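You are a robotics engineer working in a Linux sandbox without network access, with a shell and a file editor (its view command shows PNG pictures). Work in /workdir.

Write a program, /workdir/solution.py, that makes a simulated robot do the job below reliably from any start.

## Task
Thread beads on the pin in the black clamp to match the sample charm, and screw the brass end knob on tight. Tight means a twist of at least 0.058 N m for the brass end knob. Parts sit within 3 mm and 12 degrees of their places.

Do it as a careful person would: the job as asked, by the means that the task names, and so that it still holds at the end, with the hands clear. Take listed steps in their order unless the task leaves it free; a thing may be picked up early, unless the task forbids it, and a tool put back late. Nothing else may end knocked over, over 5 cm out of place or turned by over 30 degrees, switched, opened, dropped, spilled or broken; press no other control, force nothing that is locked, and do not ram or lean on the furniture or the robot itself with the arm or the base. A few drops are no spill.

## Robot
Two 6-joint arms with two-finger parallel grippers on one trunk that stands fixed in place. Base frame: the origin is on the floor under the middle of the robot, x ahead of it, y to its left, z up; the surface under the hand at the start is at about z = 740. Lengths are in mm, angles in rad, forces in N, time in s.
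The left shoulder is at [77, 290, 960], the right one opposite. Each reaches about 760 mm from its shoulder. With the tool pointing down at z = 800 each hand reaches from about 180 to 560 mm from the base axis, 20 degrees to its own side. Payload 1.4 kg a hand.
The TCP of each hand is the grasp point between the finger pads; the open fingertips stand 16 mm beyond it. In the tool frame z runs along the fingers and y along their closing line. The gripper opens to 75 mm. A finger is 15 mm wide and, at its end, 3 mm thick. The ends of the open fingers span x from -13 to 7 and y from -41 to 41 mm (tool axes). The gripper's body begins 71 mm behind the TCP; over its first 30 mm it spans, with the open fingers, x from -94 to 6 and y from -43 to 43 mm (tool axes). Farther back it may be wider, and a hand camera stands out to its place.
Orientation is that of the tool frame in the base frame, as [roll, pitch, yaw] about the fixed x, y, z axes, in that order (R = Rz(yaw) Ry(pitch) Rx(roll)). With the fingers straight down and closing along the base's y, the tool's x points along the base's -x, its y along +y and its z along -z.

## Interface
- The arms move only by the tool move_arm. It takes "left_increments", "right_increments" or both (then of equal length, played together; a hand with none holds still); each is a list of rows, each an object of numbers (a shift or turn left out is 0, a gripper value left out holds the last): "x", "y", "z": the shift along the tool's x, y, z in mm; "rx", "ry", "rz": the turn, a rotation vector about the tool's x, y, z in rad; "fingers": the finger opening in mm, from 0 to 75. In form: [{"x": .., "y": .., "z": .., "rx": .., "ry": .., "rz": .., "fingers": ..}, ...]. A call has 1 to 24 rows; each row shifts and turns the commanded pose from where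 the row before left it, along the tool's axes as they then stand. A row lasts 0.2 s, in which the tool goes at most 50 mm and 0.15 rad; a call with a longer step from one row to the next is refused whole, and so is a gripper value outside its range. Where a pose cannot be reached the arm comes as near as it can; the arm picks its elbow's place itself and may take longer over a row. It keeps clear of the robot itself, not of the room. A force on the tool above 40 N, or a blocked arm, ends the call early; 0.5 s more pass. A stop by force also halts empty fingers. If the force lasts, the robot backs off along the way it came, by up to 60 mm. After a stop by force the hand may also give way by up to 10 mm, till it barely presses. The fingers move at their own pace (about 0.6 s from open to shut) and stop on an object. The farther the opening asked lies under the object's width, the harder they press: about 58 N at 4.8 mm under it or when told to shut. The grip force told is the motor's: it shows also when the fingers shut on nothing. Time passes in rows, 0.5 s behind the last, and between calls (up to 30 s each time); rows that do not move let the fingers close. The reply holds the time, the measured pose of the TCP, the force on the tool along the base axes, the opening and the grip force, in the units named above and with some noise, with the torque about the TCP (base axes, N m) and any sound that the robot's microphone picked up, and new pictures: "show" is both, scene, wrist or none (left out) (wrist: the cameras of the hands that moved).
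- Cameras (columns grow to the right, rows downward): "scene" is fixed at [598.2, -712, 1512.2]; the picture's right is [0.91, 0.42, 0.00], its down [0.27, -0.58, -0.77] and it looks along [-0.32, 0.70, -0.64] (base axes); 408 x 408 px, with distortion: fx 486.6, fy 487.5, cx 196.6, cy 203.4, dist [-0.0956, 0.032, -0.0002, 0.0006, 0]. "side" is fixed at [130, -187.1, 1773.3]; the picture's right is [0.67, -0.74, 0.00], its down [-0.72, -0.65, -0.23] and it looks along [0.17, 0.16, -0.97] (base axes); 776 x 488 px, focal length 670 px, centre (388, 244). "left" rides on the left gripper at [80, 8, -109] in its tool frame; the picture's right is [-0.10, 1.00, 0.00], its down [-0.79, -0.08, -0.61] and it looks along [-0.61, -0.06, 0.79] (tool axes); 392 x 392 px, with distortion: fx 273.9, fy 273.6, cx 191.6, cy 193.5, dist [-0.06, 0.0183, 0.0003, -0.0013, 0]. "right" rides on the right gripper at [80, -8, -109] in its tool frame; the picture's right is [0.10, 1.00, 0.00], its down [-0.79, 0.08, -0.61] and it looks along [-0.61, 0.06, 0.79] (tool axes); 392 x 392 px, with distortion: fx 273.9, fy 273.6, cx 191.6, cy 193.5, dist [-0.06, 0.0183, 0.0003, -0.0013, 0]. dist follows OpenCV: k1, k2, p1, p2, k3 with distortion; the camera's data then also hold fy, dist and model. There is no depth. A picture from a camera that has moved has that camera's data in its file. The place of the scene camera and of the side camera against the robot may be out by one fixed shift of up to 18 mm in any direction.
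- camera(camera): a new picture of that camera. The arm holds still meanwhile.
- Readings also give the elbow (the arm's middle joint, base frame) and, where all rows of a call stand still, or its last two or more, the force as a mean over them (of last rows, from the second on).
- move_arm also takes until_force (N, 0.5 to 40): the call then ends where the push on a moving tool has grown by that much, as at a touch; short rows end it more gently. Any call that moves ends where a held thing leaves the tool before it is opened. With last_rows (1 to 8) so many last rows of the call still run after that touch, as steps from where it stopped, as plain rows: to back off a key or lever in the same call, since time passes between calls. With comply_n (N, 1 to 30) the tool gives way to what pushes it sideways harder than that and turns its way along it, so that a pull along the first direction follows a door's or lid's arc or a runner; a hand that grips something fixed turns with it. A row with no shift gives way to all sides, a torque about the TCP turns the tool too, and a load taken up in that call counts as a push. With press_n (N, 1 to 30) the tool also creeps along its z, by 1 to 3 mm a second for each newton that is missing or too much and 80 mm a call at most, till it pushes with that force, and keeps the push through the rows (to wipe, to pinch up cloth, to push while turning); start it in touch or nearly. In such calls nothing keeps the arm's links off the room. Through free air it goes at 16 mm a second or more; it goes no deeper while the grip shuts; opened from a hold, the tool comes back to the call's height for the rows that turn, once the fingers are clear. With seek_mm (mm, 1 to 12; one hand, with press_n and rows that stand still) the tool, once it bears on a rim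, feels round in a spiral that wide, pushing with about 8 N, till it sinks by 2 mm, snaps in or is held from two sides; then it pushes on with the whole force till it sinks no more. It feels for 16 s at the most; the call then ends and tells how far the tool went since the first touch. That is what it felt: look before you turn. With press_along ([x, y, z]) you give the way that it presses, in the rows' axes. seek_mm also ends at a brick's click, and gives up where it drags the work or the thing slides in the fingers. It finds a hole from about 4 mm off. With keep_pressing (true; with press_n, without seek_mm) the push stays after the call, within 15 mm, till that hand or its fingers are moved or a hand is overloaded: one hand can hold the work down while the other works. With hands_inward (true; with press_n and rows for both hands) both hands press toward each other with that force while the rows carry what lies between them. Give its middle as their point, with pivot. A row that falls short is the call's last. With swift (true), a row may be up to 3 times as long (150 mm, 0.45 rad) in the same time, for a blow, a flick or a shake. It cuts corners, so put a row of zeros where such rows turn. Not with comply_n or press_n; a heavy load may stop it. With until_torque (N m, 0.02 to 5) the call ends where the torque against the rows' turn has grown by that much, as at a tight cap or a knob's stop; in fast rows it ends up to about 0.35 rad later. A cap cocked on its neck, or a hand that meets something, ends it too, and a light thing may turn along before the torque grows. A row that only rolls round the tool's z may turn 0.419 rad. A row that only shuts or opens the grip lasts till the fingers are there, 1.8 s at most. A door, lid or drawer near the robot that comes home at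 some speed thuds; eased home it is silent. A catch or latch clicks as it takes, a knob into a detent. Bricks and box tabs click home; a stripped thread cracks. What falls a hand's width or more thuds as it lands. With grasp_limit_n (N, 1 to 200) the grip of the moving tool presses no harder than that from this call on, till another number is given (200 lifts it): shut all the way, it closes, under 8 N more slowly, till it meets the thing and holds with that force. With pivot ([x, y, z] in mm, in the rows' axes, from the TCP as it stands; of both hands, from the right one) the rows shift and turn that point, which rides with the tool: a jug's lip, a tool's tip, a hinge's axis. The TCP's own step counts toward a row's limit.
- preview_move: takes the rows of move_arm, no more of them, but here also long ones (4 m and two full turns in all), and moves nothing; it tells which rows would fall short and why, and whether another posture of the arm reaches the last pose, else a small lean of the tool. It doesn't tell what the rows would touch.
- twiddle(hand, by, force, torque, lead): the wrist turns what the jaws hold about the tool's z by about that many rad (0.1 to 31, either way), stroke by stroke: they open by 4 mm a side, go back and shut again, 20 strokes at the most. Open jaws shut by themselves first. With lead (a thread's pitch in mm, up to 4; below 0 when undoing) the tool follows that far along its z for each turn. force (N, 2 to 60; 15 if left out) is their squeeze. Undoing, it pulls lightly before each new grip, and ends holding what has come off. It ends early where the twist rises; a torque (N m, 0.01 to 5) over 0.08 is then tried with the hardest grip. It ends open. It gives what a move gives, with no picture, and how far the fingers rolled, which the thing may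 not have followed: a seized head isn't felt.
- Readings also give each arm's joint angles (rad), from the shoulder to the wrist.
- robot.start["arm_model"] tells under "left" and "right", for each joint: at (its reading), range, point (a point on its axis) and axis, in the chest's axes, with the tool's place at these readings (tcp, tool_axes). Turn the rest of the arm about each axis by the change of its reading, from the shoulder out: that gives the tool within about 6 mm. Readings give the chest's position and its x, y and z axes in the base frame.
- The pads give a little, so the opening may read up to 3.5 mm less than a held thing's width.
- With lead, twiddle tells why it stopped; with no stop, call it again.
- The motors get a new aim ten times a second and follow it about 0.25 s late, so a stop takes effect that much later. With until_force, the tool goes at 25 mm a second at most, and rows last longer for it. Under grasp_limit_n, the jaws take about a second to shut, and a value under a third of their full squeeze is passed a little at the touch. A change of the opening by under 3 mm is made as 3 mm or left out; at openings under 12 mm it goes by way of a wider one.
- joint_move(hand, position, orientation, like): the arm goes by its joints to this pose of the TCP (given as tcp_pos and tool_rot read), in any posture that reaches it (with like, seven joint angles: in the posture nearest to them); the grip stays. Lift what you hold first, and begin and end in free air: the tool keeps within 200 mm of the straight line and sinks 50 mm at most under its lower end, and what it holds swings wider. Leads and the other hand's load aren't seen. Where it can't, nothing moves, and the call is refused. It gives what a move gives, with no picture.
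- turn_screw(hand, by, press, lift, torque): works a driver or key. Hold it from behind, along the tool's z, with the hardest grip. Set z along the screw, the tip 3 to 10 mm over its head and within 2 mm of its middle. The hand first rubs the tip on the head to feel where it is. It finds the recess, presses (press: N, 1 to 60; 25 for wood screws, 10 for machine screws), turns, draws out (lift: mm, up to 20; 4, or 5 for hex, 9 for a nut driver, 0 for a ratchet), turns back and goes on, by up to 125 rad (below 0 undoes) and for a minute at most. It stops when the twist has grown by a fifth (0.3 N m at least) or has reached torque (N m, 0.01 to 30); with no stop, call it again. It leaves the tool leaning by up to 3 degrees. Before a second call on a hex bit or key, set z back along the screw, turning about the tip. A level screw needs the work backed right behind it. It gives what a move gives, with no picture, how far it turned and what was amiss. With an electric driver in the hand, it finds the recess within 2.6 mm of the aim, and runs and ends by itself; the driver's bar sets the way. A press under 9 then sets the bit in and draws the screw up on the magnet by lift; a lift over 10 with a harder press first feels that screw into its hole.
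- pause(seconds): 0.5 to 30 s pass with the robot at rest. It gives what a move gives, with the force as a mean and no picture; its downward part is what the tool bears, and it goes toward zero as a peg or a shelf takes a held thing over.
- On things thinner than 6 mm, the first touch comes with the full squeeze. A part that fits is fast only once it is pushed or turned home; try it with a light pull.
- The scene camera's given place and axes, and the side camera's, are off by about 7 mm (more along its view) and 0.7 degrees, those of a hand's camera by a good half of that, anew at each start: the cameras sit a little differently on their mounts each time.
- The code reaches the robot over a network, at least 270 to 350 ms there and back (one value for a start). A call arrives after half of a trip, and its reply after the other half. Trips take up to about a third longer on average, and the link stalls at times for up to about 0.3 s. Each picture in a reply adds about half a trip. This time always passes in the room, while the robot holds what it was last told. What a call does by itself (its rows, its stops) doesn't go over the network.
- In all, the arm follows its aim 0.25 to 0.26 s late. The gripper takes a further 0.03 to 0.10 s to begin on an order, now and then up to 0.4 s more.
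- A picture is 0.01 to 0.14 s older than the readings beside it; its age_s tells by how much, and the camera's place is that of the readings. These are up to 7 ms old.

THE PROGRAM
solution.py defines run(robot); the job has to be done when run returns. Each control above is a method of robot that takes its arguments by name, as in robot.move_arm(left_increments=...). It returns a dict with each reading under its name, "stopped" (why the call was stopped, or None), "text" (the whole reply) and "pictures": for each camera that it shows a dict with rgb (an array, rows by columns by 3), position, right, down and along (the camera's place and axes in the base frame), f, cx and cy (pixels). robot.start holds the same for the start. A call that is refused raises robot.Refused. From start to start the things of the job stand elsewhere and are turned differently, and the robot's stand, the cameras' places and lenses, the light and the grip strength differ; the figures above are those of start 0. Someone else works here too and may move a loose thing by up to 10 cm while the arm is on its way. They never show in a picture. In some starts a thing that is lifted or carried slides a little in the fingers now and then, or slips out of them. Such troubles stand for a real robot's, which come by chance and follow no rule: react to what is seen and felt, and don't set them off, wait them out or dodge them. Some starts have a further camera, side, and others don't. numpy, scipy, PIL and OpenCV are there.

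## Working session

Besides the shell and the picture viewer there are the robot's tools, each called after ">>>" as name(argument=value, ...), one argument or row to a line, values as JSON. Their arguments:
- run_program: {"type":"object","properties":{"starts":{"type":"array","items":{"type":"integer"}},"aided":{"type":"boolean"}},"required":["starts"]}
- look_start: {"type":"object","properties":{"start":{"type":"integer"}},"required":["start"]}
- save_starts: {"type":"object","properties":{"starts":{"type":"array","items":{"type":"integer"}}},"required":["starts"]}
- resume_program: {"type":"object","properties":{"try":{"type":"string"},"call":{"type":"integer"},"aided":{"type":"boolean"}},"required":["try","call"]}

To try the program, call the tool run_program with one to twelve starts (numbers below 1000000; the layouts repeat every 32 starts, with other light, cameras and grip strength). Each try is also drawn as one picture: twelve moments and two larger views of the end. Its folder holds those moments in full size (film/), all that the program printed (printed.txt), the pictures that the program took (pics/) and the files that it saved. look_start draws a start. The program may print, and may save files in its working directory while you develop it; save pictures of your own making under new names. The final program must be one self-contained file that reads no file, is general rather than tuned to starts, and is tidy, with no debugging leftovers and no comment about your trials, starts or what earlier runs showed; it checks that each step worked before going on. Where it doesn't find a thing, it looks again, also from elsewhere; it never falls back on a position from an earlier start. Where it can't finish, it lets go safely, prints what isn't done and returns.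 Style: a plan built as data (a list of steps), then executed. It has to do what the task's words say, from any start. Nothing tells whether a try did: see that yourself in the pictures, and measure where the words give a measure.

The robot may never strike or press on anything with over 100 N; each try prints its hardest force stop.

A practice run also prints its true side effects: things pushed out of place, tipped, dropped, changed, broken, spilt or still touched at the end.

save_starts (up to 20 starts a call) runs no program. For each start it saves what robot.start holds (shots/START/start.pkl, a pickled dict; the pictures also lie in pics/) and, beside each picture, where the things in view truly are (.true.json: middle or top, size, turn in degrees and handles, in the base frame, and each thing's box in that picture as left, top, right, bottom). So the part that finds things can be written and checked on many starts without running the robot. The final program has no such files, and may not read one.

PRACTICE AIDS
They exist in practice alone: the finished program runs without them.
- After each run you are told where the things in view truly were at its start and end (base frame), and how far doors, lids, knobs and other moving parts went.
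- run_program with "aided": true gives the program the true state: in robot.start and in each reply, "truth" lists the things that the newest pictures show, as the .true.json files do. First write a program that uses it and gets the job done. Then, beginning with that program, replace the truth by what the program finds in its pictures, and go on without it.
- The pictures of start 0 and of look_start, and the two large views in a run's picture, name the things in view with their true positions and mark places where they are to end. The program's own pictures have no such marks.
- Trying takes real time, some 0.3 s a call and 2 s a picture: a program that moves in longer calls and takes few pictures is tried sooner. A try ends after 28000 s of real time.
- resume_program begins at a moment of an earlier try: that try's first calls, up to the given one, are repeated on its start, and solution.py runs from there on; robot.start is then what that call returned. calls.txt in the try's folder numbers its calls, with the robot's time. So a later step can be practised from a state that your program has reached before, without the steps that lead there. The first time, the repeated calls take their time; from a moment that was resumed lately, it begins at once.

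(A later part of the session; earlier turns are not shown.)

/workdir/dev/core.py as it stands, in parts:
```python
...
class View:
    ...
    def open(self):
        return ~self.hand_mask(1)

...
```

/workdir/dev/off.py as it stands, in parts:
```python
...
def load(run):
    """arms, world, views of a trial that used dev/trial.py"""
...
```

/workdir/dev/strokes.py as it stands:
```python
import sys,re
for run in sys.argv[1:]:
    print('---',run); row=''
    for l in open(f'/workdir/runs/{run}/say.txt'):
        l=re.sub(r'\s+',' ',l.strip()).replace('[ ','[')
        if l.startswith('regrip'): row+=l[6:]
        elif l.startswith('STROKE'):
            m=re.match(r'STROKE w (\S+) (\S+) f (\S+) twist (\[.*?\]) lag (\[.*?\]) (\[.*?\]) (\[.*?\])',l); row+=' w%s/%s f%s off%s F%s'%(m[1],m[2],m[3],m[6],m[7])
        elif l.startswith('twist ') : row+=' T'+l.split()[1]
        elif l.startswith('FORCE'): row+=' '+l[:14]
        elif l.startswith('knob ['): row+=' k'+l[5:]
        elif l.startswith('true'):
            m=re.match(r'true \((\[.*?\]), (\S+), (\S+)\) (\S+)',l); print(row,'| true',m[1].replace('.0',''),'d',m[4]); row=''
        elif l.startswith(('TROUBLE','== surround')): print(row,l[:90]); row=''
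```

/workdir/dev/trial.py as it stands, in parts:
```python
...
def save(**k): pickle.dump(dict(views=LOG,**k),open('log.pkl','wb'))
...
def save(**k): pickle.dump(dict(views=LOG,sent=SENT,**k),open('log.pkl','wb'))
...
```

```bash
cd /workdir; cat > dev/stack.py <<'E'
import sys,pickle,numpy as np
N=['red round bead','cream cube bead','teal barrel bead','yellow round bead','blue cube bead','cream round bead','brass end knob','charm pin']
for run in sys.argv[2:]:
    L=pickle.load(open(f'/workdir/runs/{run}/log.pkl','rb')); print('---',run); last=None; tot=0; y0=None; T={}
    for i,v in enumerate(L['views']):
        T.update(v['truth'])
        if not v['tag'].startswith(('surround','check')): continue
        y=T[N[6]]['yaw']
        if y0 is not None: tot+=(y0-y+60)%360-60
        y0=y
        row=' '.join('%4d/%d'%(T[n]['yaw'],T[n]['tilt']) if n in v['truth'] else '     -' for n in N)
        key=[(T[n]['yaw']//3,T[n]['tilt']) for n in N]
        if key!=last and tot>int(sys.argv[1]): print(i+1,row,'total',tot)
        last=key
E
python dev/stack.py 2000 020_start5 020_start11 | cut -c1-120; python - <<'E'
import pickle
L=pickle.load(open('/workdir/runs/020_start5/log.pkl','rb')); print(L['truth']['brass end knob']); print(L['truth']['charm pin'])
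E
```

```text
--- 020_start5
337   82/0   98/1 -157/1  -69/1  105/0   54/0   81/0  -90/0 total 2082.0
338   82/0   98/0 -156/0  -69/0  106/0   54/0   81/0  -90/0 total 2082.0
339   81/0   97/0 -158/0  -71/0  103/0   51/0  -27/0  -91/0 total 2190.0
340   81/0   97/0 -158/0  -71/0  104/0   52/0  -27/0  -90/0 total 2190.0
341   81/0   97/0 -158/0  -71/0  104/0   51/0  -96/0  -90/0 total 2259.0
343   81/0   97/0 -158/0  -71/0  104/0   51/0  -97/0  -90/0 total 2260.0
347   -7/1    6/2  109/2 -166/2    0/2  -59/2  153/1  -90/0 total 2370.0
348   -6/0    7/0  110/0 -165/0    1/0  -58/0  154/0  -90/0 total 2369.0
349   -8/0    5/0  108/0 -168/0   -2/0  -61/0  130/0  -91/0 total 2393.0
350   -7/0    6/0  109/0 -167/0   -1/0  -60/0  131/0  -90/0 total 2392.0
351  -15/0   -3/0  100/0 -177/0  -11/0  -71/0   24/0  -90/0 total 2499.0
369  -49/1  -38/1   63/1  146/1  -49/1 -109/1  -29/1  -90/1 total 2552.0
370  -49/0  -38/0   63/0  146/0  -49/0 -109/0  -29/0  -90/0 total 2552.0
371  -49/0  -38/0   63/0  146/1  -50/1 -110/0  -29/0  -90/0 total 2552.0
372  -48/0  -37/0   64/0  147/0  -49/0 -108/0  -28/0  -89/0 total 2551.0
373  -50/0  -39/0   62/0  145/0  -51/0 -110/0  -30/0  -91/0 total 2553.0
374  -49/0  -38/0   63/0  146/0  -50/0 -110/0  -29/0  -90/0 total 2552.0
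375  -50/0  -39/0   62/0  145/0  -51/0 -110/0  -30/0  -91/0 total 2553.0
376  -49/0  -38/0   63/0  146/0  -50/0 -110/0  -29/0  -90/0 total 2552.0
383  -49/0  -39/0   63/0  145/0  -50/0 -110/0  -30/0  -91/0 total 2553.0
384  -49/0  -38/0   63/0  146/0  -50/0 -109/0  -29/0  -90/0 total 2552.0
385  -50/0  -39/0   62/0  145/0  -51/0 -110/0  -30/0  -91/0 total 2553.0
386  -48/0  -38/0   63/0  146/0  -49/0 -109/0  -29/0  -90/0 total 2552.0
387  -50/0  -39/0   62/0  145/0  -51/0 -110/0  -30/0  -91/0 total 2553.0
388  -49/0  -38/0   63/0  146/0  -50/0 -109/0  -29/0  -90/0 total 2552.0
--- 020_start11
237   52/0   65/0  141/0  -82/0  164/0   89/0   66/0  -90/0 total 2026.0
239   51/0   64/0  139/0  -84/0  162/0   86/0  -80/0  -90/0 total 2172.0
241   51/0   64/0  139/0  -84/0  162/0   86/0 -146/0  -90/0 total 2238.0
243   51/0   64/0  139/0  -84/0  161/0   85/0 -158/0  -90/0 total 2250.0
245   51/0   64/0  139/0  -85/0  161/0   85/0 -160/0  -90/0 total 2252.0
247   51/0   64/0  139/0  -85/0  161/0   85/0 -163/0  -90/0 total 2255.0
249   51/0   64/0  139/0  -85/0  161/0   85/0 -168/0  -90/0 total 2260.0
250   51/1   64/1  139/1  -85/1  161/1   85/1 -168/1  -90/1 total 2260.0
253   51/0   64/0  139/0  -85/0  161/0   85/0 -169/0  -90/0 total 2261.0
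267   50/0   62/0  137/0  -86/0  159/0   83/0 -175/0  -91/0 total 2267.0
271   51/0   63/0  138/0  -86/0  160/0   83/0 -175/0  -90/0 total 2267.0
277   50/0   62/0  137/0  -87/0  159/0   83/0 -178/0  -91/0 total 2270.0
279   50/0   63/0  137/0  -87/0  159/0   83/0  180/0  -91/0 total 2272.0
281   50/0   62/0  137/0  -87/0  158/0   82/0  178/0  -91/0 total 2274.0
283   51/0   63/0  137/0  -87/0  159/0   82/0  176/0  -90/0 total 2276.0
285   51/0   62/0  137/0  -87/0  158/0   82/0  174/0  -90/0 total 2278.0
287   50/0   62/0  137/0  -87/0  158/0   82/0  172/0  -90/0 total 2280.0
289   51/0   63/0  137/0  -87/0  158/0   82/0  170/0  -90/0 total 2282.0
293   51/0   62/0  137/0  -87/0  158/0   81/0  166/0  -90/0 total 2286.0
305   51/0   63/0  137/0  -87/0  158/0   82/0  166/0  -90/0 total 2286.0
307   51/0   62/0  137/0  -87/0  158/0   81/0  164/0  -90/0 total 2288.0
309   51/0   62/0  137/0  -88/0  157/0   81/0  161/0  -90/0 total 2291.0
311   51/0   62/0  137/0  -88/0  157/0   81/0  139/0  -90/0 total 2313.0
313   51/0   62/0  137/0  -88/0  157/0   80/0  136/0  -90/0 total 2316.0
315   51/0   62/0  136/0  -88/0  157/0   80/0  133/0  -90/0 total 2319.0
316   51/0   62/0  136/0  -88/0  157/1   80/0  133/0  -90/0 total 2319.0
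317   51/0   62/0  136/0  -88/0  157/0   80/0  130/0  -90/0 total 2322.0
319   50/0   62/0  136/0  -89/0  156/0   79/0  126/0  -90/0 total 2326.0
321   51/0   62/0  136/0  -89/0  156/0   79/0   63/0  -89/0 total 2389.0
323   50/0   61/0  135/0  -90/0  155/0   78/0   42/0  -90/0 total 2410.0
{'name': 'brass end knob', 'centre': [515.0, -30.0, 901.0], 'size': [17.0, 17.0, 17.0], 'yaw': -29.0, 'tilt': 0, 'foot_top_z': [893.0, 910.0]}
{'name': 'charm pin', 'centre': [515.0, -30.0, 826.0], 'size': [18.0, 12.0, 148.0], 'yaw': -90.0, 'tilt': 0, 'foot_top_z': [752.0, 900.0]}
```

```bash
cd /workdir; cat > dev/t63.py <<'E'
import sys,pickle,numpy as np
N=['red round bead','cream cube bead','teal barrel bead','yellow round bead','blue cube bead','cream round bead','brass end knob','charm pin']
for run in sys.argv[1:]:
    L=pickle.load(open(f'/workdir/runs/{run}/log.pkl','rb')); print('---',run); last=None; tot=0; y0=None; T={}; prev=0
    for i,v in enumerate(L['views']):
        T.update(v['truth'])
        if not v['tag'].startswith(('surround','check')) or N[6] not in v['truth']: continue
        k=T[N[6]]; y=k['yaw']
        if y0 is not None: tot+=(y0-y+60)%360-60
        y0=y
        key=(k['foot_top_z'][0],k['centre'][2],k['foot_top_z'][1],T[N[5]]['centre'][2],T[N[5]]['foot_top_z'][1])
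        if key!=last: print('%d..%d'%(prev,tot),[int(x)%100 for x in key],end='; ')
        last=key; prev=tot
    print('end',tot)
E
python dev/t63.py 020_start{3,5,11,1,12,13,25} | cut -c1-900; python dev/stack.py 2100 020_start1 020_start12 020_start3| cut -c1-120 | awk '{k=$NF; if (k!=p) print; p=k}'
```

```text
--- 020_start3
0..0 [96, 4, 13, 83, 93]; 110..219 [95, 4, 12, 83, 93]; 438..547 [95, 3, 12, 83, 93]; 767..866 [94, 3, 12, 83, 93]; 866..976 [94, 3, 11, 83, 93]; 1183..1294 [94, 2, 11, 83, 93]; 1514..1623 [93, 2, 10, 83, 93]; 1844..1954 [93, 1, 10, 83, 93]; 2552..2551 [92, 1, 10, 83, 93]; 2551..2552 [93, 1, 10, 83, 93]; 2551..2552 [92, 1, 10, 83, 93]; 2552..2551 [93, 1, 10, 83, 93]; 2551..2551 [92, 1, 10, 83, 93]; 2551..2551 [93, 1, 10, 83, 93]; 2551..2551 [92, 1, 10, 83, 93]; 2551..2552 [93, 1, 10, 83, 93]; end 2552.0
--- 020_start5
0..0 [96, 4, 13, 83, 93]; 0..109 [95, 4, 13, 83, 93]; 109..221 [95, 4, 12, 83, 93]; 440..550 [95, 3, 12, 83, 93]; 768..879 [94, 3, 11, 83, 93]; 1208..1316 [94, 2, 11, 83, 93]; 1535..1646 [93, 2, 10, 83, 93]; 1864..1973 [93, 1, 10, 83, 93]; 2499..2552 [92, 1, 10, 83, 93]; 2552..2552 [93, 1, 10, 83, 93]; end 2552.0
--- 020_start11
0..0 [96, 4, 13, 83, 93]; 0..145 [95, 4, 13, 83, 93]; 145..289 [95, 4, 12, 83, 93]; 435..580 [95, 3, 12, 83, 93]; 724..869 [94, 3, 11, 83, 93]; 1158..1303 [94, 2, 11, 83, 93]; 1448..1593 [93, 2, 10, 83, 93]; 1881..2026 [93, 1, 10, 83, 93]; 2260..2260 [92, 1, 10, 83, 93]; 2260..2261 [93, 1, 10, 83, 93]; end 2410.0
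--- 020_start1
0..0 [96, 4, 13, 83, 93]; 0..130 [95, 4, 13, 83, 93]; 130..260 [95, 4, 12, 83, 93]; 390..520 [95, 3, 12, 83, 93]; 779..909 [94, 3, 11, 83, 93]; 1169..1299 [94, 2, 11, 83, 93]; 1561..1690 [93, 2, 10, 83, 93]; 1820..1951 [93, 1, 10, 83, 93]; 2342..2342 [92, 1, 10, 83, 93]; 2342..2346 [93, 1, 10, 83, 93]; 2346..2346 [92, 1, 10, 83, 93]; 2346..2348 [93, 1, 10, 83, 93]; 2379..2378 [92, 1, 10, 83, 93]; 2378..2389 [93, 1, 10, 83, 93]; end 2389.0
--- 020_start12
0..0 [96, 4, 13, 83, 93]; 0..120 [95, 4, 13, 83, 93]; 120..240 [95, 4, 12, 83, 93]; 480..601 [95, 3, 12, 83, 93]; 722..842 [94, 3, 12, 83, 93]; 841..962 [94, 3, 11, 83, 93]; 1202..1321 [94, 2, 11, 83, 93]; 1432..1552 [93, 2, 11, 83, 93]; 1552..1673 [93, 2, 10, 83, 93]; 1914..2035 [93, 1, 10, 83, 93]; end 2329.0
--- 020_start13
0..0 [96, 4, 13, 83, 93]; 0..130 [95, 4, 13, 83, 93]; 130..260 [95, 4, 12, 83, 93]; 391..521 [95, 3, 12, 83, 93]; 782..907 [94, 3, 11, 83, 93]; 907..1036 [94, 3, 11, 84, 94]; 1036..1149 [94, 3, 11, 83, 93]; 1149..1236 [94, 2, 11, 83, 93]; 1494..1623 [93, 2, 10, 83, 93]; 1882..2013 [93, 1, 10, 83, 93]; end 2378.0
--- 020_start25
0..0 [96, 4, 13, 83, 93]; 0..150 [95, 4, 12, 83, 93]; 449..601 [95, 3, 12, 83, 93]; 751..900 [94, 3, 11, 83, 93]; 1201..1351 [94, 2, 11, 83, 93]; 1501..1651 [93, 2, 10, 83, 93]; 1801..1951 [93, 1, 10, 83, 93]; 2530..2600 [92, 1, 10, 83, 93]; 2600..2599 [93, 1, 10, 83, 93]; end 2600.0
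--- 020_start1
361  109/0   25/0 -160/0   -3/0   63/0  -22/0  -62/0  -90/0 total 2211.0
363  109/0   25/0 -160/0   -3/0   63/0  -23/0  -95/0  -90/0 total 2244.0
365  109/0   25/0 -161/0   -3/0   62/0  -23/0  -98/0  -90/0 total 2247.0
377   97/1   12/1 -173/1  -16/1   49/1  -39/1  178/0  -90/0 total 2331.0
379   97/0   12/0 -174/1  -16/1   48/0  -39/0  177/0  -90/0 total 2332.0
381   97/0   12/0 -174/0  -16/0   48/0  -39/0  176/0  -90/0 total 2333.0
385   97/0   12/0 -174/0  -17/0   48/0  -40/0  170/0  -90/0 total 2339.0
387   97/0   12/0 -174/0  -17/0   47/0  -40/0  167/0  -90/0 total 2342.0
389   97/0   11/0 -174/0  -18/0   47/0  -41/0  163/0  -90/0 total 2346.0
391   97/0   12/0 -174/0  -18/0   47/0  -41/0  161/0  -90/0 total 2348.0
393   96/0   11/0 -175/0  -18/0   46/0  -41/0  130/0  -90/0 total 2379.0
394   97/1   11/1 -175/1  -18/1   47/1  -41/1  131/1  -90/1 total 2378.0
395   96/0   11/0 -175/0  -18/0   46/0  -42/0  120/0  -90/0 total 2389.0
--- 020_start12
247   45/0 -110/0 -133/0  109/0  111/0 -165/0   47/0  -90/0 total 2155.0
249   44/0 -111/0 -133/0  108/0  110/0 -166/0  -68/0  -91/0 total 2270.0
251   45/0 -111/0 -134/0  108/0  110/0 -166/0  -71/0  -91/0 total 2273.0
253   45/0 -111/0 -133/0  108/0  110/0 -166/0  -73/0  -90/0 total 2275.0
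265   45/0 -110/0 -133/0  108/0  110/0 -167/0 -125/0  -90/0 total 2327.0
267   44/0 -111/0 -134/0  107/0  109/0 -168/0 -127/0  -91/0 total 2329.0
--- 020_start3
244 -165/0  -28/0 -154/0   96/0   49/0  -94/0   80/0  -91/0 total 2168.0
246 -165/0  -28/0 -154/0   95/0   49/0  -95/0    1/0  -91/0 total 2247.0
248 -164/0  -27/0 -153/0   96/0   49/0  -94/0   -8/0  -90/0 total 2256.0
250  145/0  -85/0  148/0   34/0  -16/0 -170/0 -119/0  -91/0 total 2367.0
252  143/0  -87/0  145/0   31/0  -19/0 -173/0  175/0  -91/0 total 2433.0
254  135/0  -95/0  137/0   22/0  -29/0  177/0  104/0  -91/0 total 2504.0
256  135/0  -96/0  135/0   21/0  -31/0  175/0   56/0  -91/0 total 2552.0
258   68/1 -165/1   66/1  -50/1 -103/1  102/1   57/1  -90/0 total 2551.0
260   67/0 -165/1   65/1  -51/1 -104/1  102/1   56/1  -91/0 total 2552.0
272   67/1 -166/1   64/1  -52/1 -105/1   99/1   57/0  -91/0 total 2551.0
274    0/1  125/1   -6/1 -123/1 -178/1   26/1   56/1  -91/0 total 2552.0
277    1/1  126/1   -5/1 -122/1 -177/1   27/1   57/0  -90/0 total 2551.0
282   -2/0  123/0   -9/1 -127/1  178/1   21/1   56/0  -91/0 total 2552.0
283   -1/0  123/0   -8/0 -126/0  179/0   22/0   57/0  -90/0 total 2551.0
290  170/0  -72/0  152/0   30/0  -37/0  157/0   56/0  -91/0 total 2552.0
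```

```bash
cd /workdir; python - <<'E'
import re
p='dev/strokes.py'; s=open(p).read()
s=s.replace("        elif l.startswith('twist ') : row+=' T'+l.split()[1]","        elif l.startswith('twists'): row+=' '+' '.join('%d'%round(100*float(x)) for x in l[8:-1].split(','))\n        elif l.startswith('twist ') : pass")
s=s.replace("elif l.startswith('FORCE'): row+=' '+l[:14]","elif l.startswith('FORCE'): pass").replace("row+=' k'+l[5:]","row+=' z'+l.split()[3][:5]").replace("'| true',m[1].replace('.0',''),","")
open(p,'w').write(s)
E
python dev/strokes.py 020_start1 | tail -17;  python dev/strokes.py 020_start12 | tail -11; python dev/strokes.py 020_start25 | tail -22;  python dev/strokes.py 020_start13 | tail -14; python dev/strokes.py 020_start11 | tail -42; grep -h SOUND runs/020*/say.txt | sort | uniq -c
```

```text
 [0.76 0.28 1. ] 6 1 4 4 w15.8/15.8 f16.0 off[-1.08 -1.33 -0.06] F[-2.94, 1.75, -0.16] z901.1 d 131.0
 [0.64 0.8 -1.71] 7 6 3 4 w15.6/15.6 f16.6 off[-1.23 -1.17 1.9 ] F[-1.68, 1.0, 0.17] z900.5 d 131.0
 [0.34 0.38 -1.2 ] 18 15 10 12 w16.0/16.0 f16.0 off[-1.77 -1.46 0.4 ] F[-5.98, 3.17, -0.02] z900.9 d 129.0
 [1.23 0.45 -0.78] 18 13 14 10 w16.1/16.1 f15.7 off[-2.28 -1.99 -0.77] F[-7.11, 3.86, -0.09] z900.8 d 33.0
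 [1.82 -0.38 -1. ] 18 19 14 12 w16.1/16.1 f15.6 off[-2.32 -1.49 0.22] F[-7.63, 3.93, 0.47] == surround gold t=2605 pic=370
 z899.7 d 3.0
 4 7 6 7 9 5 7 8 5 6 7 6 z899.7 d 0.0
 [1.78 0.81 1.12] 6 10 9 4 w16.3/16.5 f8.9 off[-3.05 -2.68 -1.52] F[-7.77, 4.05, -0.13] z900.7 d 84.0
 [1.29 -0.01 -0.77] 11 16 14 13 w16.1/16.3 f14.4 off[-2.13 -3.76 -0.38] F[-1.82, 0.92, 0.05] z901.0 d 1.0
 [1.7 0.68 -0.66] 19 17 19 13 w16.0/16.1 f16.3 off[-2.22 -4.51 0.97] F[-7.3, 4.09, -0.07] z901.1 d 1.0
 [3.01 0.14 0.2 ] 24 21 18 20 w16.1/16.0 f20.8 off[-2.62 -4.03 0.87] F[-6.47, 3.39, 0.07] z901.1 d 2.0
 [3.14 0.69 0.43] 30 26 22 19 w16.0/15.8 f26.9 off[-2.07 -5.12 0.25] F[-6.07, 3.15, -0.01] z900.8 d 4.0
 [2.7 1.68 -2.18] 33 27 24 20 w16.0/15.6 f26.4 off[-1.92 -6.75 0.64] F[-7.05, 3.37, 0.12] z900.8 d 3.0
 [3.12 1.05 -2.1 ] 29 22 25 16 w15.8/15.4 f33.1 off[-1.62 -5.19 -0.11] F[-7.14, 3.69, -0.14] z900.5 d 4.0
 [4.39 0.4 -0.79] 22 18 17 18 w15.8/15.6 f33.3 off[-2.9 -4.62 0.36] F[-6.39, 3.46, -0.09] z901.0 d 2.0
 [4.89 2.03 -0.86] 36 35 29 28 w15.6/15.8 f53.7 off[-2.06 -6.97 2.75] F[-7.97, 3.81, -2.64] z900.9 d 30.0
 [5.58 -0.65 0.7 ] 40 28 28 26 w16.0/15.6 f53.9 off[-1.63 -5.09 0.61] F[-7.07, 3.18, 0.12] z900.4 d 11.0
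 [-0.02 -0.84 1.19] 4 5 7 7 w15.6/15.6 f16.5 off[-1.96 0.72 -0.15] F[-7.12, 3.76, 0.07] z897.9 d 121.0
 [-0.86 -0.91 -1.54] 8 5 10 7 w16.2/16.2 f16.7 off[0.23 0.49 -0.21] F[-7.36, 4.01, 0.24] z898.1 d 121.0
 [-0.2 -1.24 -0.93] 10 9 6 7 w16.2/16.2 f17.6 off[-0.82 0.62 -0.28] F[-7.35, 3.63, 0.23] z898.0 d 120.0
 [-0.91 -0.05 0.66] 17 11 14 12 w15.6/15.8 f16.7 off[0.13 1.79 0.04] F[-3.78, 1.75, -0.08] z898.1 d 115.0
 [-0.33 -0.63 -1.41] 21 13 7 13 w16.2/15.6 f16.3 off[-0.57 3.01 -1.95] F[-6.82, 4.24, 0.04] z898.2 d 3.0
 [-0.46 -0.85 0.41] 16 15 10 8 w16.2/15.6 f17.0 off[-1.02 3.62 0.33] F[-6.96, 4.09, -0.02] == surround gold t=1950 pic=258
 z896.3 d 2.0
 6 6 6 7 7 7 6 5 6 5 4 4 z897.0 d 0.0
 [0.57 -1.61 -0.1 ] 9 8 9 9 w16.3/16.3 f7.9 off[-1.86 4.51 -0.49] F[-7.48, 3.93, 0.26] z897.4 d 52.0
 [0.65 0.6 -1.47] 6 6 10 8 w16.0/16.2 f13.7 off[-1.03 1.09 -0.67] F[-4.53, 2.24, 0.16] z897.3 d 2.0
 [-0.41 0.02 -0.65] 12 12 11 11 w15.8/16.0 f16.3 off[0.2 1.53 4.07] F[-6.21, 3.25, -0.04] z897.5 d 0.0
 [-1.56 -0.3 -0.44] 5 8 6 7 w16.2/16.2 f16.3 off[-0.73 -0.48 -0.35] F[-5.51, 3.19, 0.12] z900.1 d 149.0
 [-1.41 -0.76 -0.82] 7 3 5 6 w15.8/15.8 f16.5 off[-0.13 -0.21 -0.45] F[-4.5, 2.09, 0.27] z899.8 d 152.0
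 [-1.19 -0.11 0.24] 6 7 6 7 w15.5/15.5 f16.4 off[-2.18 -0.41 -0.43] F[-5.7, 3.02, -0.03] z899.9 d 149.0
 [-1.77 0.42 0.38] 5 8 8 5 w16.2/16.2 f17.1 off[-0.66 -0.11 -0.45] F[-5.6, 2.5, -0.02] z899.2 d 150.0
 [-0.8 -0.93 0.34] 3 7 7 7 w15.8/15.8 f16.4 off[-1.24 -0.22 -0.73] F[-5.74, 3.07, 0.03] z899.0 d 150.0
 [-1.07 -0.23 -0.01] 7 9 4 4 w15.5/15.5 f16.3 off[-1.77 -0.19 -0.54] F[-5.64, 3.22, 0.0] z898.7 d 150.0
 [-1.1 -0.91 -0.01] 4 5 7 5 w16.2/16.2 f16.5 off[-1.37 0.64 -0.63] F[-5.58, 2.85, 0.25] z898.5 d 150.0
 [-1.01 -1.24 0.03] 7 7 5 6 w15.8/15.8 f16.2 off[-1.2 0.38 -0.31] F[-5.57, 3.2, 0.19] z898.4 d 150.0
 [-0.16 0.01 -0.02] 9 7 4 7 w15.5/15.5 f16.5 off[-1.76 -0.81 -0.51] F[-4.59, 1.73, 0.12] z898.1 d 150.0
 [-0.73 0.03 -0.08] 6 2 6 4 w16.2/16.2 f16.5 off[-0.59 -0.05 -1.54] F[-5.89, 2.58, -0.13] z898.0 d 148.0
 [0.37 -1.15 0.38] 10 5 7 5 w15.8/15.8 f16.2 off[-1.9 -0.18 -1.31] F[-6.22, 2.44, 0.0] z898.0 d 131.0
 [-1.28 -0.93 0.81] 7 3 4 5 w16.2/16.2 f16.0 off[-0.93 0.65 -1.44] F[-4.32, 1.53, 0.97] z898.1 d 150.0
 [-0.59 -1.37 0.72] 6 4 3 6 w15.8/14.9 f16.6 off[-1.39 -1.13 -1.34] F[-3.22, 0.83, 1.63] z897.7 d 70.0
 [-1.94 -1.07 0.28] TROUBLE screw the end knob on tight the left arm was stopped: stopped in row 11 (left hand
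 == surround gold t=1771 pic=263
 z898.5 d -1.0
 3 6 4 -1 4 5 1 5 4 5 8 5 z897.8 d 0.0
 [-0.58 -0.59 -1.34] 8 11 11 12 w16.2/15.8 f16.4 off[0.04 2.09 -1.14] F[-5.25, 2.83, 0.24] z898.3 d 1.0
 [-0.99 -1.03 -0.94] 12 10 10 8 w16.2/15.8 f15.9 off[-0.07 3. -1.01] F[-4.71, 2.28, -0.12] z897.8 d 0.0
 [-0.59 -0.72 -1.31] 12 11 14 12 w16.2/15.8 f16.3 off[-0.72 2.5 -1.03] F[-5.56, 2.96, -0.08] == surround gold t=1906 pic=279
 z898.4 d 0.0
 6 5 7 5 5 6 6 6 2 5 6 7 z897.5 d 0.0
 [0.98 1.05 0.24] 19 16 12 8 w16.0/15.5 f19.8 off[0.39 -2.81 0.55] F[-7.39, 3.25, 0.06] z897.8 d 91.0
 [0.23 0.4 0.46] 15 13 12 9 w16.0/16.0 f18.5 off[0.15 -2.32 -1.7 ] F[-6.71, 3.58, -0.05] z897.2 d 20.0
 [0.43 0.85 -0.7 ] 13 14 13 11 w15.8/16.0 f19.1 off[0.06 -2.23 -1.98] F[-6.99, 3.23, 0.34] == surround gold t=2796 pic=410
 z897.4 d 5.0
 6 5 3 3 7 4 6 4 6 8 9 5 z897.0 d 0.0
 [0.68 -0.7 -0.35] 3 4 6 5 w16.2/16.5 f7.8 off[-0.09 -1.72 -3.34] F[-5.47, 2.41, -0.29] z897.6 d 95.0
 [0.04 0.57 -0.35] 8 8 5 8 w16.2/16.2 f12.3 off[-1.02 -1.87 -2.96] F[-7.19, 3.46, -0.33] z897.7 d 9.0
 [-0.14 0.14 -0.22] 13 18 18 16 w16.0/16.0 f18.4 off[-0.19 -1.27 -1.8 ] F[-6.9, 2.99, -0.12] z897.5 d 1.0
 [0.71 -0.32 -1.08] 20 19 17 16 w16.0/15.8 f23.1 off[0.12 -0.98 -1.25] F[-7.03, 3.28, 0.0] z897.3 d 2.0
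 [0.73 0.19 -0.64] 26 21 17 18 w16.0/15.5 f25.9 off[0.06 -0.44 -1.26] F[-7.19, 3.34, -0.28] z897.4 d 2.0
 [0.52 0.22 0.35] 25 22 18 19 w15.8/15.5 f26.4 off[-0.16 -0.99 -1.37] F[-6.42, 2.95, -0.01] z897.3 d 3.0
 [1.18 -0.27 0.01] 24 26 18 21 w15.5/15.5 f31.6 off[-0.11 -1.21 -1.46] F[-7.1, 2.68, -0.25] z897.4 d 2.0
 [1.11 -0.19 -0.07] 18 19 19 16 w15.5/15.5 f32.3 off[0.19 -0.59 -0.91] F[-4.99, 1.91, -0.08] z897.4 d 2.0
 [-0.13 0.3 0.85] 19 18 14 15 w15.2/15.2 f51.0 off[-0.73 -0.61 -1.03] F[-6.06, 2.84, 0.03] z897.7 d 3.0
 [1.64 -0.69 -0.33] 11 4 10 4 w16.2/16.2 f16.2 off[0.01 -2.67 1.36] F[-3.84, 2.18, 0.17] z898.9 d 145.0
 [1.17 -0.2 -0.15] 4 8 3 5 w16.2/16.0 f16.1 off[-0.33 -2.18 4.06] F[-5.82, 3.14, 0.11] z898.9 d 145.0
 [1.05 1.17 -0.49] 11 11 8 7 w15.7/15.7 f16.5 off[0.77 -2.59 2.47] F[-4.86, 2.87, 0.33] z898.1 d 146.0
 [1.23 -0.07 -1.66] 16 15 14 11 w15.7/15.1 f15.8 off[-0.96 -2.53 7.81] F[-5.47, 3.47, 0.05] z898.9 d 66.0
 [0.6 0.05 -1.43] 18 14 11 15 w16.2/16.0 f16.4 off[-0.64 -1.94 2.72] F[-5.74, 3.46, 0.14] z898.3 d 12.0
 [1.09 0.49 -2.28] 12 13 11 10 w15.4/15.1 f16.6 off[-0.99 -2.93 7.73] F[-5.83, 3.54, -0.24] z898.6 d 2.0
 [1.25 0.72 -1.85] 15 14 10 13 w15.7/15.4 f15.8 off[-1. -3.23 5.89] F[-5.07, 3.68, -0.17] z898.7 d 3.0
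 [1.41 2.44 -1.94] 19 14 16 9 w15.7/15.7 f16.5 off[-1.27 -5.3 2.13] F[-4.62, 2.86, 0.17] z898.0 d 5.0
 [3.25 -2.86 -2.98] TROUBLE screw the end knob on tight the left arm was stopped: stopped in row 19 (left hand
 == surround gold t=1781 pic=252
 z897.7 d 1.0
 7 5 7 5 5 5 6 5 5 5 4 3 z898.2 d 0.0
 [-1.91 0.51 -1.04] TROUBLE screw the end knob on tight the left arm was stopped: stopped in row 20 (left hand
 == surround gold t=1858 pic=260
 z897.8 d 1.0
 5 4 8 6 8 7 2 5 4 1 3 5 z898.1 d 0.0
 [0.64 -0.01 -0.87] 19 15 12 15 w16.0/15.7 f16.4 off[-0.36 0.06 -1.31] F[-5.15, 2.74, 0.0] z898.4 d 5.0
 [-0.98 0.99 -0.38] TROUBLE screw the end knob on tight the left arm was stopped: stopped in row 24 (left hand
 == surround gold t=1957 pic=270
 z898.3 d 0.0
 6 9 7 10 6 5 4 8 5 7 4 6 z898.2 d 0.0
 [0.13 0.54 -1.9 ] 13 7 9 8 w16.0/15.7 f16.0 off[-0.74 -1.67 -0.83] F[-6.05, 3.15, -0.06] z897.9 d 3.0
 [0.27 -0.4 -1.3 ] 14 12 11 12 w16.2/15.7 f15.8 off[-0.43 0.2 -0.9 ] F[-5.55, 2.88, 0.2] z898.0 d 2.0
 [-0.13 0.32 -1.9 ] 10 10 10 10 w16.2/15.7 f15.5 off[-0.36 -0.82 -0.33] F[-5.74, 3.61, 0.26] z898.0 d 2.0
 [0.73 0.32 0.54] 8 12 11 14 w16.2/16.0 f15.9 off[0.21 -1.39 -0.42] F[-4.3, 1.91, 0.21] z898.4 d 2.0
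 [0.65 0.8 -0.76] 11 14 9 13 w16.2/16.0 f16.3 off[-0.49 -1.41 -0.31] F[-5.54, 3.23, 0.17] z898.5 d 2.0
 [1.15 0.73 -1.27] 9 9 13 16 w16.2/16.0 f16.3 off[-0.49 -2.2 -0.4 ] F[-5.27, 2.95, -0.31] z898.1 d 2.0
 [1.54 0.32 0.18] 15 14 12 12 w16.2/16.2 f16.7 off[-0.94 -1.26 -0.8 ] F[-5.76, 3.12, -0.03] z898.0 d 2.0
 [0.46 -0.19 0.88] 14 15 14 12 w16.2/16.2 f16.6 off[-1.54 -1.23 -0.31] F[-5.15, 3.07, 0.08] z898.3 d 2.0
 [0.88 -0.67 -1.41] 15 14 12 10 w16.2/16.2 f16.2 off[-1.19 -0.55 -0.35] F[-5.64, 2.92, 0.12] == surround gold t=2226 pic=298
 z897.9 d 2.0
 5 4 8 7 6 5 7 6 7 5 4 9 z897.4 d 0.0
 [1.6 0.23 0.35] 10 12 14 6 w16.2/16.5 f9.0 off[-1.77 -1.92 0.89] F[-5.58, 2.99, 0.3] z898.0 d 0.0
 [1.43 -0.58 0.49] 16 11 15 9 w16.2/16.2 f13.6 off[-1.72 -0.99 0.3 ] F[-4.8, 2.81, -0.18] z898.3 d 2.0
 [1.02 -0.7 -1.55] 19 14 14 14 w16.2/16.2 f16.1 off[-1.91 -0.79 0.43] F[-5.17, 3.13, -0.02] z898.8 d 3.0
 [1.76 0.13 -1.03] 13 12 16 14 w16.0/15.7 f21.4 off[-2.2 -1.71 0.4 ] F[-4.56, 2.98, 0.47] z898.5 d 22.0
 [1.98 -0.38 -0.99] 13 16 14 12 w16.0/15.7 f26.9 off[-2.09 -1.21 1.11] F[-3.99, 2.47, 0.18] z898.4 d 3.0
 [1.06 0.76 -0.29] 17 14 17 10 w16.0/15.7 f26.8 off[-2.07 -2.88 2.67] F[-5.31, 3.08, 0.35] z898.7 d 3.0
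 [1.9 -0.27 -0.22] 16 17 14 15 w16.0/15.7 f32.4 off[-1.28 -1.04 1.73] F[-5.71, 3.04, 0.03] z898.6 d 3.0
 [1.83 -0.52 -0.65] 21 21 17 16 w16.0/15.7 f33.6 off[-2.25 -3.16 2.8 ] F[-4.86, 2.82, -0.02] z898.7 d 4.0
 [2.6 -1.58 -1.24] 52 37 33 25 w16.0/15.4 f55.0 off[-1.26 -0.91 2.26] F[-5.46, 2.83, -0.35] z898.2 d 63.0
 [1.54 -1.16 -2. ] 44 38 31 28 w15.1/15.1 f54.4 off[-0.26 1.32 4.79] F[-5.03, 3.32, -3.5] z898.9 d 21.0
      1 SOUND heard: thud
```

```bash
cd /workdir; cat > dev/t64.py <<'E'
import sys,pickle,numpy as np,collections
N=['red round bead','cream cube bead','teal barrel bead','yellow round bead','blue cube bead','cream round bead','brass end knob','charm pin']
for run in sys.argv[1:]:
    L=pickle.load(open(f'/workdir/runs/{run}/log.pkl','rb')); print('---',run); tot=0; y0=None; R=collections.defaultdict(lambda:collections.defaultdict(list))
    for i,v in enumerate(L['views']):
        if not v['tag'].startswith(('surround','check')) or N[6] not in v['truth']: continue
        y=v['truth'][N[6]]['yaw']
        if y0 is not None: tot+=(y0-y+60)%360-60
        y0=y; b=0 if tot<2230 else 1 if tot<2300 else 2 if tot<2500 else 3
        for n in N:
            if n in v['truth']: t=v['truth'][n]; R[b][n].append([t['foot_top_z'][0],t['centre'][2],t['foot_top_z'][1]])
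    for b in sorted(R): print(b,len(R[b][N[6]]),' | '.join(' '.join('%.1f'%(x%100) for x in np.mean(R[b][n],0)) for n in N if R[b][n]))
E
python dev/t64.py 020_start{3,5,11,1,25}; python - <<'E'
import sys; sys.path.insert(0,'/workdir/dev')
from PIL import Image
import glob
fs=lambda s,i:[f for f in glob.glob(f'/workdir/runs/020_start{s}/pics/*.png') if int(f.split('/')[-1].split('_')[0])==i][0]
ims=[Image.open(fs(s,i)).convert('RGB') for s,i in ((3,262),(3,264),(11,293),(11,296),(3,258),(11,285))]
W=Image.new('RGB',(392*3,392*2))
for k,im in enumerate(ims): W.paste(im,(392*(k%3),392*(k//3)))
W.save('/workdir/dev/m.png')
E
```

```text
--- 020_start3
0 54 82.0 91.0 1.0 | 1.0 9.0 17.0 | 17.0 28.0 39.0 | 39.0 48.0 58.0 | 58.0 66.0 74.0 | 74.0 83.0 93.0 | 94.3 2.8 11.3 | 52.0 26.0 0.0
1 4 82.0 91.0 1.0 | 1.0 9.0 17.0 | 17.0 28.0 39.0 | 39.0 48.0 58.0 | 58.0 66.0 74.0 | 74.0 83.0 93.0 | 93.0 1.0 10.0 | 52.0 26.0 0.0
2 4 82.0 91.0 1.0 | 1.0 9.0 17.0 | 17.0 28.0 39.0 | 39.0 48.0 58.0 | 58.0 66.0 74.0 | 74.0 83.0 93.0 | 93.0 1.0 10.0 | 52.0 26.0 0.0
3 38 82.0 91.0 1.0 | 1.0 9.0 17.0 | 17.0 28.0 39.0 | 39.0 48.0 58.0 | 58.0 66.0 74.0 | 73.5 83.0 93.0 | 92.8 1.0 10.0 | 52.0 26.0 0.0
--- 020_start5
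0 46 82.0 91.0 1.0 | 1.0 9.0 17.0 | 17.0 28.0 39.0 | 39.0 48.0 58.0 | 58.0 66.0 74.0 | 74.0 83.0 93.0 | 94.3 2.8 11.3 | 52.0 26.0 0.0
1 6 82.0 91.0 1.0 | 1.0 9.0 17.0 | 17.0 28.0 39.0 | 39.0 48.0 58.0 | 58.0 66.0 74.0 | 74.0 83.0 93.0 | 93.0 1.0 10.0 | 52.0 26.0 0.0
2 20 82.0 91.0 1.0 | 1.0 9.0 17.0 | 17.0 28.0 39.0 | 39.0 48.0 58.0 | 58.0 66.0 74.0 | 74.0 83.0 93.0 | 93.0 1.0 10.0 | 52.0 26.0 0.0
3 20 82.0 91.0 1.0 | 1.0 9.0 17.0 | 17.0 28.0 39.0 | 39.0 48.0 58.0 | 58.0 66.0 74.0 | 74.0 83.0 93.0 | 93.0 1.0 10.0 | 52.0 26.0 0.0
--- 020_start11
0 36 82.0 91.0 1.0 | 1.0 9.0 17.0 | 17.0 28.0 39.0 | 39.0 48.0 58.0 | 58.0 66.0 74.0 | 74.0 83.0 93.0 | 94.3 2.8 11.4 | 52.0 26.0 0.0
1 62 82.0 91.0 1.0 | 1.0 9.0 17.0 | 17.0 28.0 39.0 | 39.0 48.0 58.0 | 58.0 66.0 74.0 | 74.0 83.0 93.0 | 93.0 1.0 10.0 | 52.0 26.0 0.0
2 14 82.0 91.0 1.0 | 1.0 9.0 17.0 | 17.0 28.0 39.0 | 39.0 48.0 58.0 | 58.0 66.0 74.0 | 74.0 83.0 93.0 | 93.0 1.0 10.0 | 52.0 26.0 0.0
--- 020_start1
0 40 82.0 91.0 1.0 | 1.0 9.0 17.0 | 17.0 28.0 39.0 | 39.0 48.0 58.0 | 58.0 66.0 74.0 | 74.0 83.0 93.0 | 94.4 2.8 11.4 | 52.0 26.0 0.0
1 12 82.0 91.0 1.0 | 1.0 9.0 17.0 | 17.0 28.0 39.0 | 39.0 48.0 58.0 | 58.0 66.0 74.0 | 74.0 83.0 93.0 | 93.0 1.0 10.0 | 52.0 26.0 0.0
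2 20 82.0 91.0 1.0 | 1.0 9.0 17.0 | 17.0 28.0 39.0 | 39.0 48.0 58.0 | 58.0 66.0 74.0 | 73.9 83.0 93.0 | 92.9 1.0 10.0 | 52.0 26.0 0.0
--- 020_start25
0 34 82.0 91.0 1.0 | 1.0 9.0 17.0 | 17.0 28.0 39.0 | 39.0 48.0 58.0 | 58.0 66.0 74.0 | 74.0 83.0 93.0 | 94.4 2.9 11.4 | 52.0 26.0 0.0
1 2 82.0 91.0 1.0 | 1.0 9.0 17.0 | 17.0 28.0 39.0 | 39.0 48.0 58.0 | 58.0 66.0 74.0 | 74.0 83.0 93.0 | 93.0 1.0 10.0 | 52.0 26.0 0.0
2 2 82.0 91.0 1.0 | 1.0 9.0 17.0 | 17.0 28.0 39.0 | 39.0 48.0 58.0 | 58.0 66.0 74.0 | 74.0 83.0 93.0 | 93.0 1.0 10.0 | 52.0 26.0 0.0
3 24 82.0 91.0 1.0 | 1.0 9.0 17.0 | 17.0 28.0 39.0 | 39.0 48.0 58.0 | 58.0 66.0 74.0 | 73.9 83.0 93.0 | 92.9 1.0 10.0 | 52.0 26.0 0.0Traceback (most recent call last):
  File "<stdin>", line 5, in <module>
  File "<stdin>", line 4, in <lambda>
IndexError: list index out of range
```

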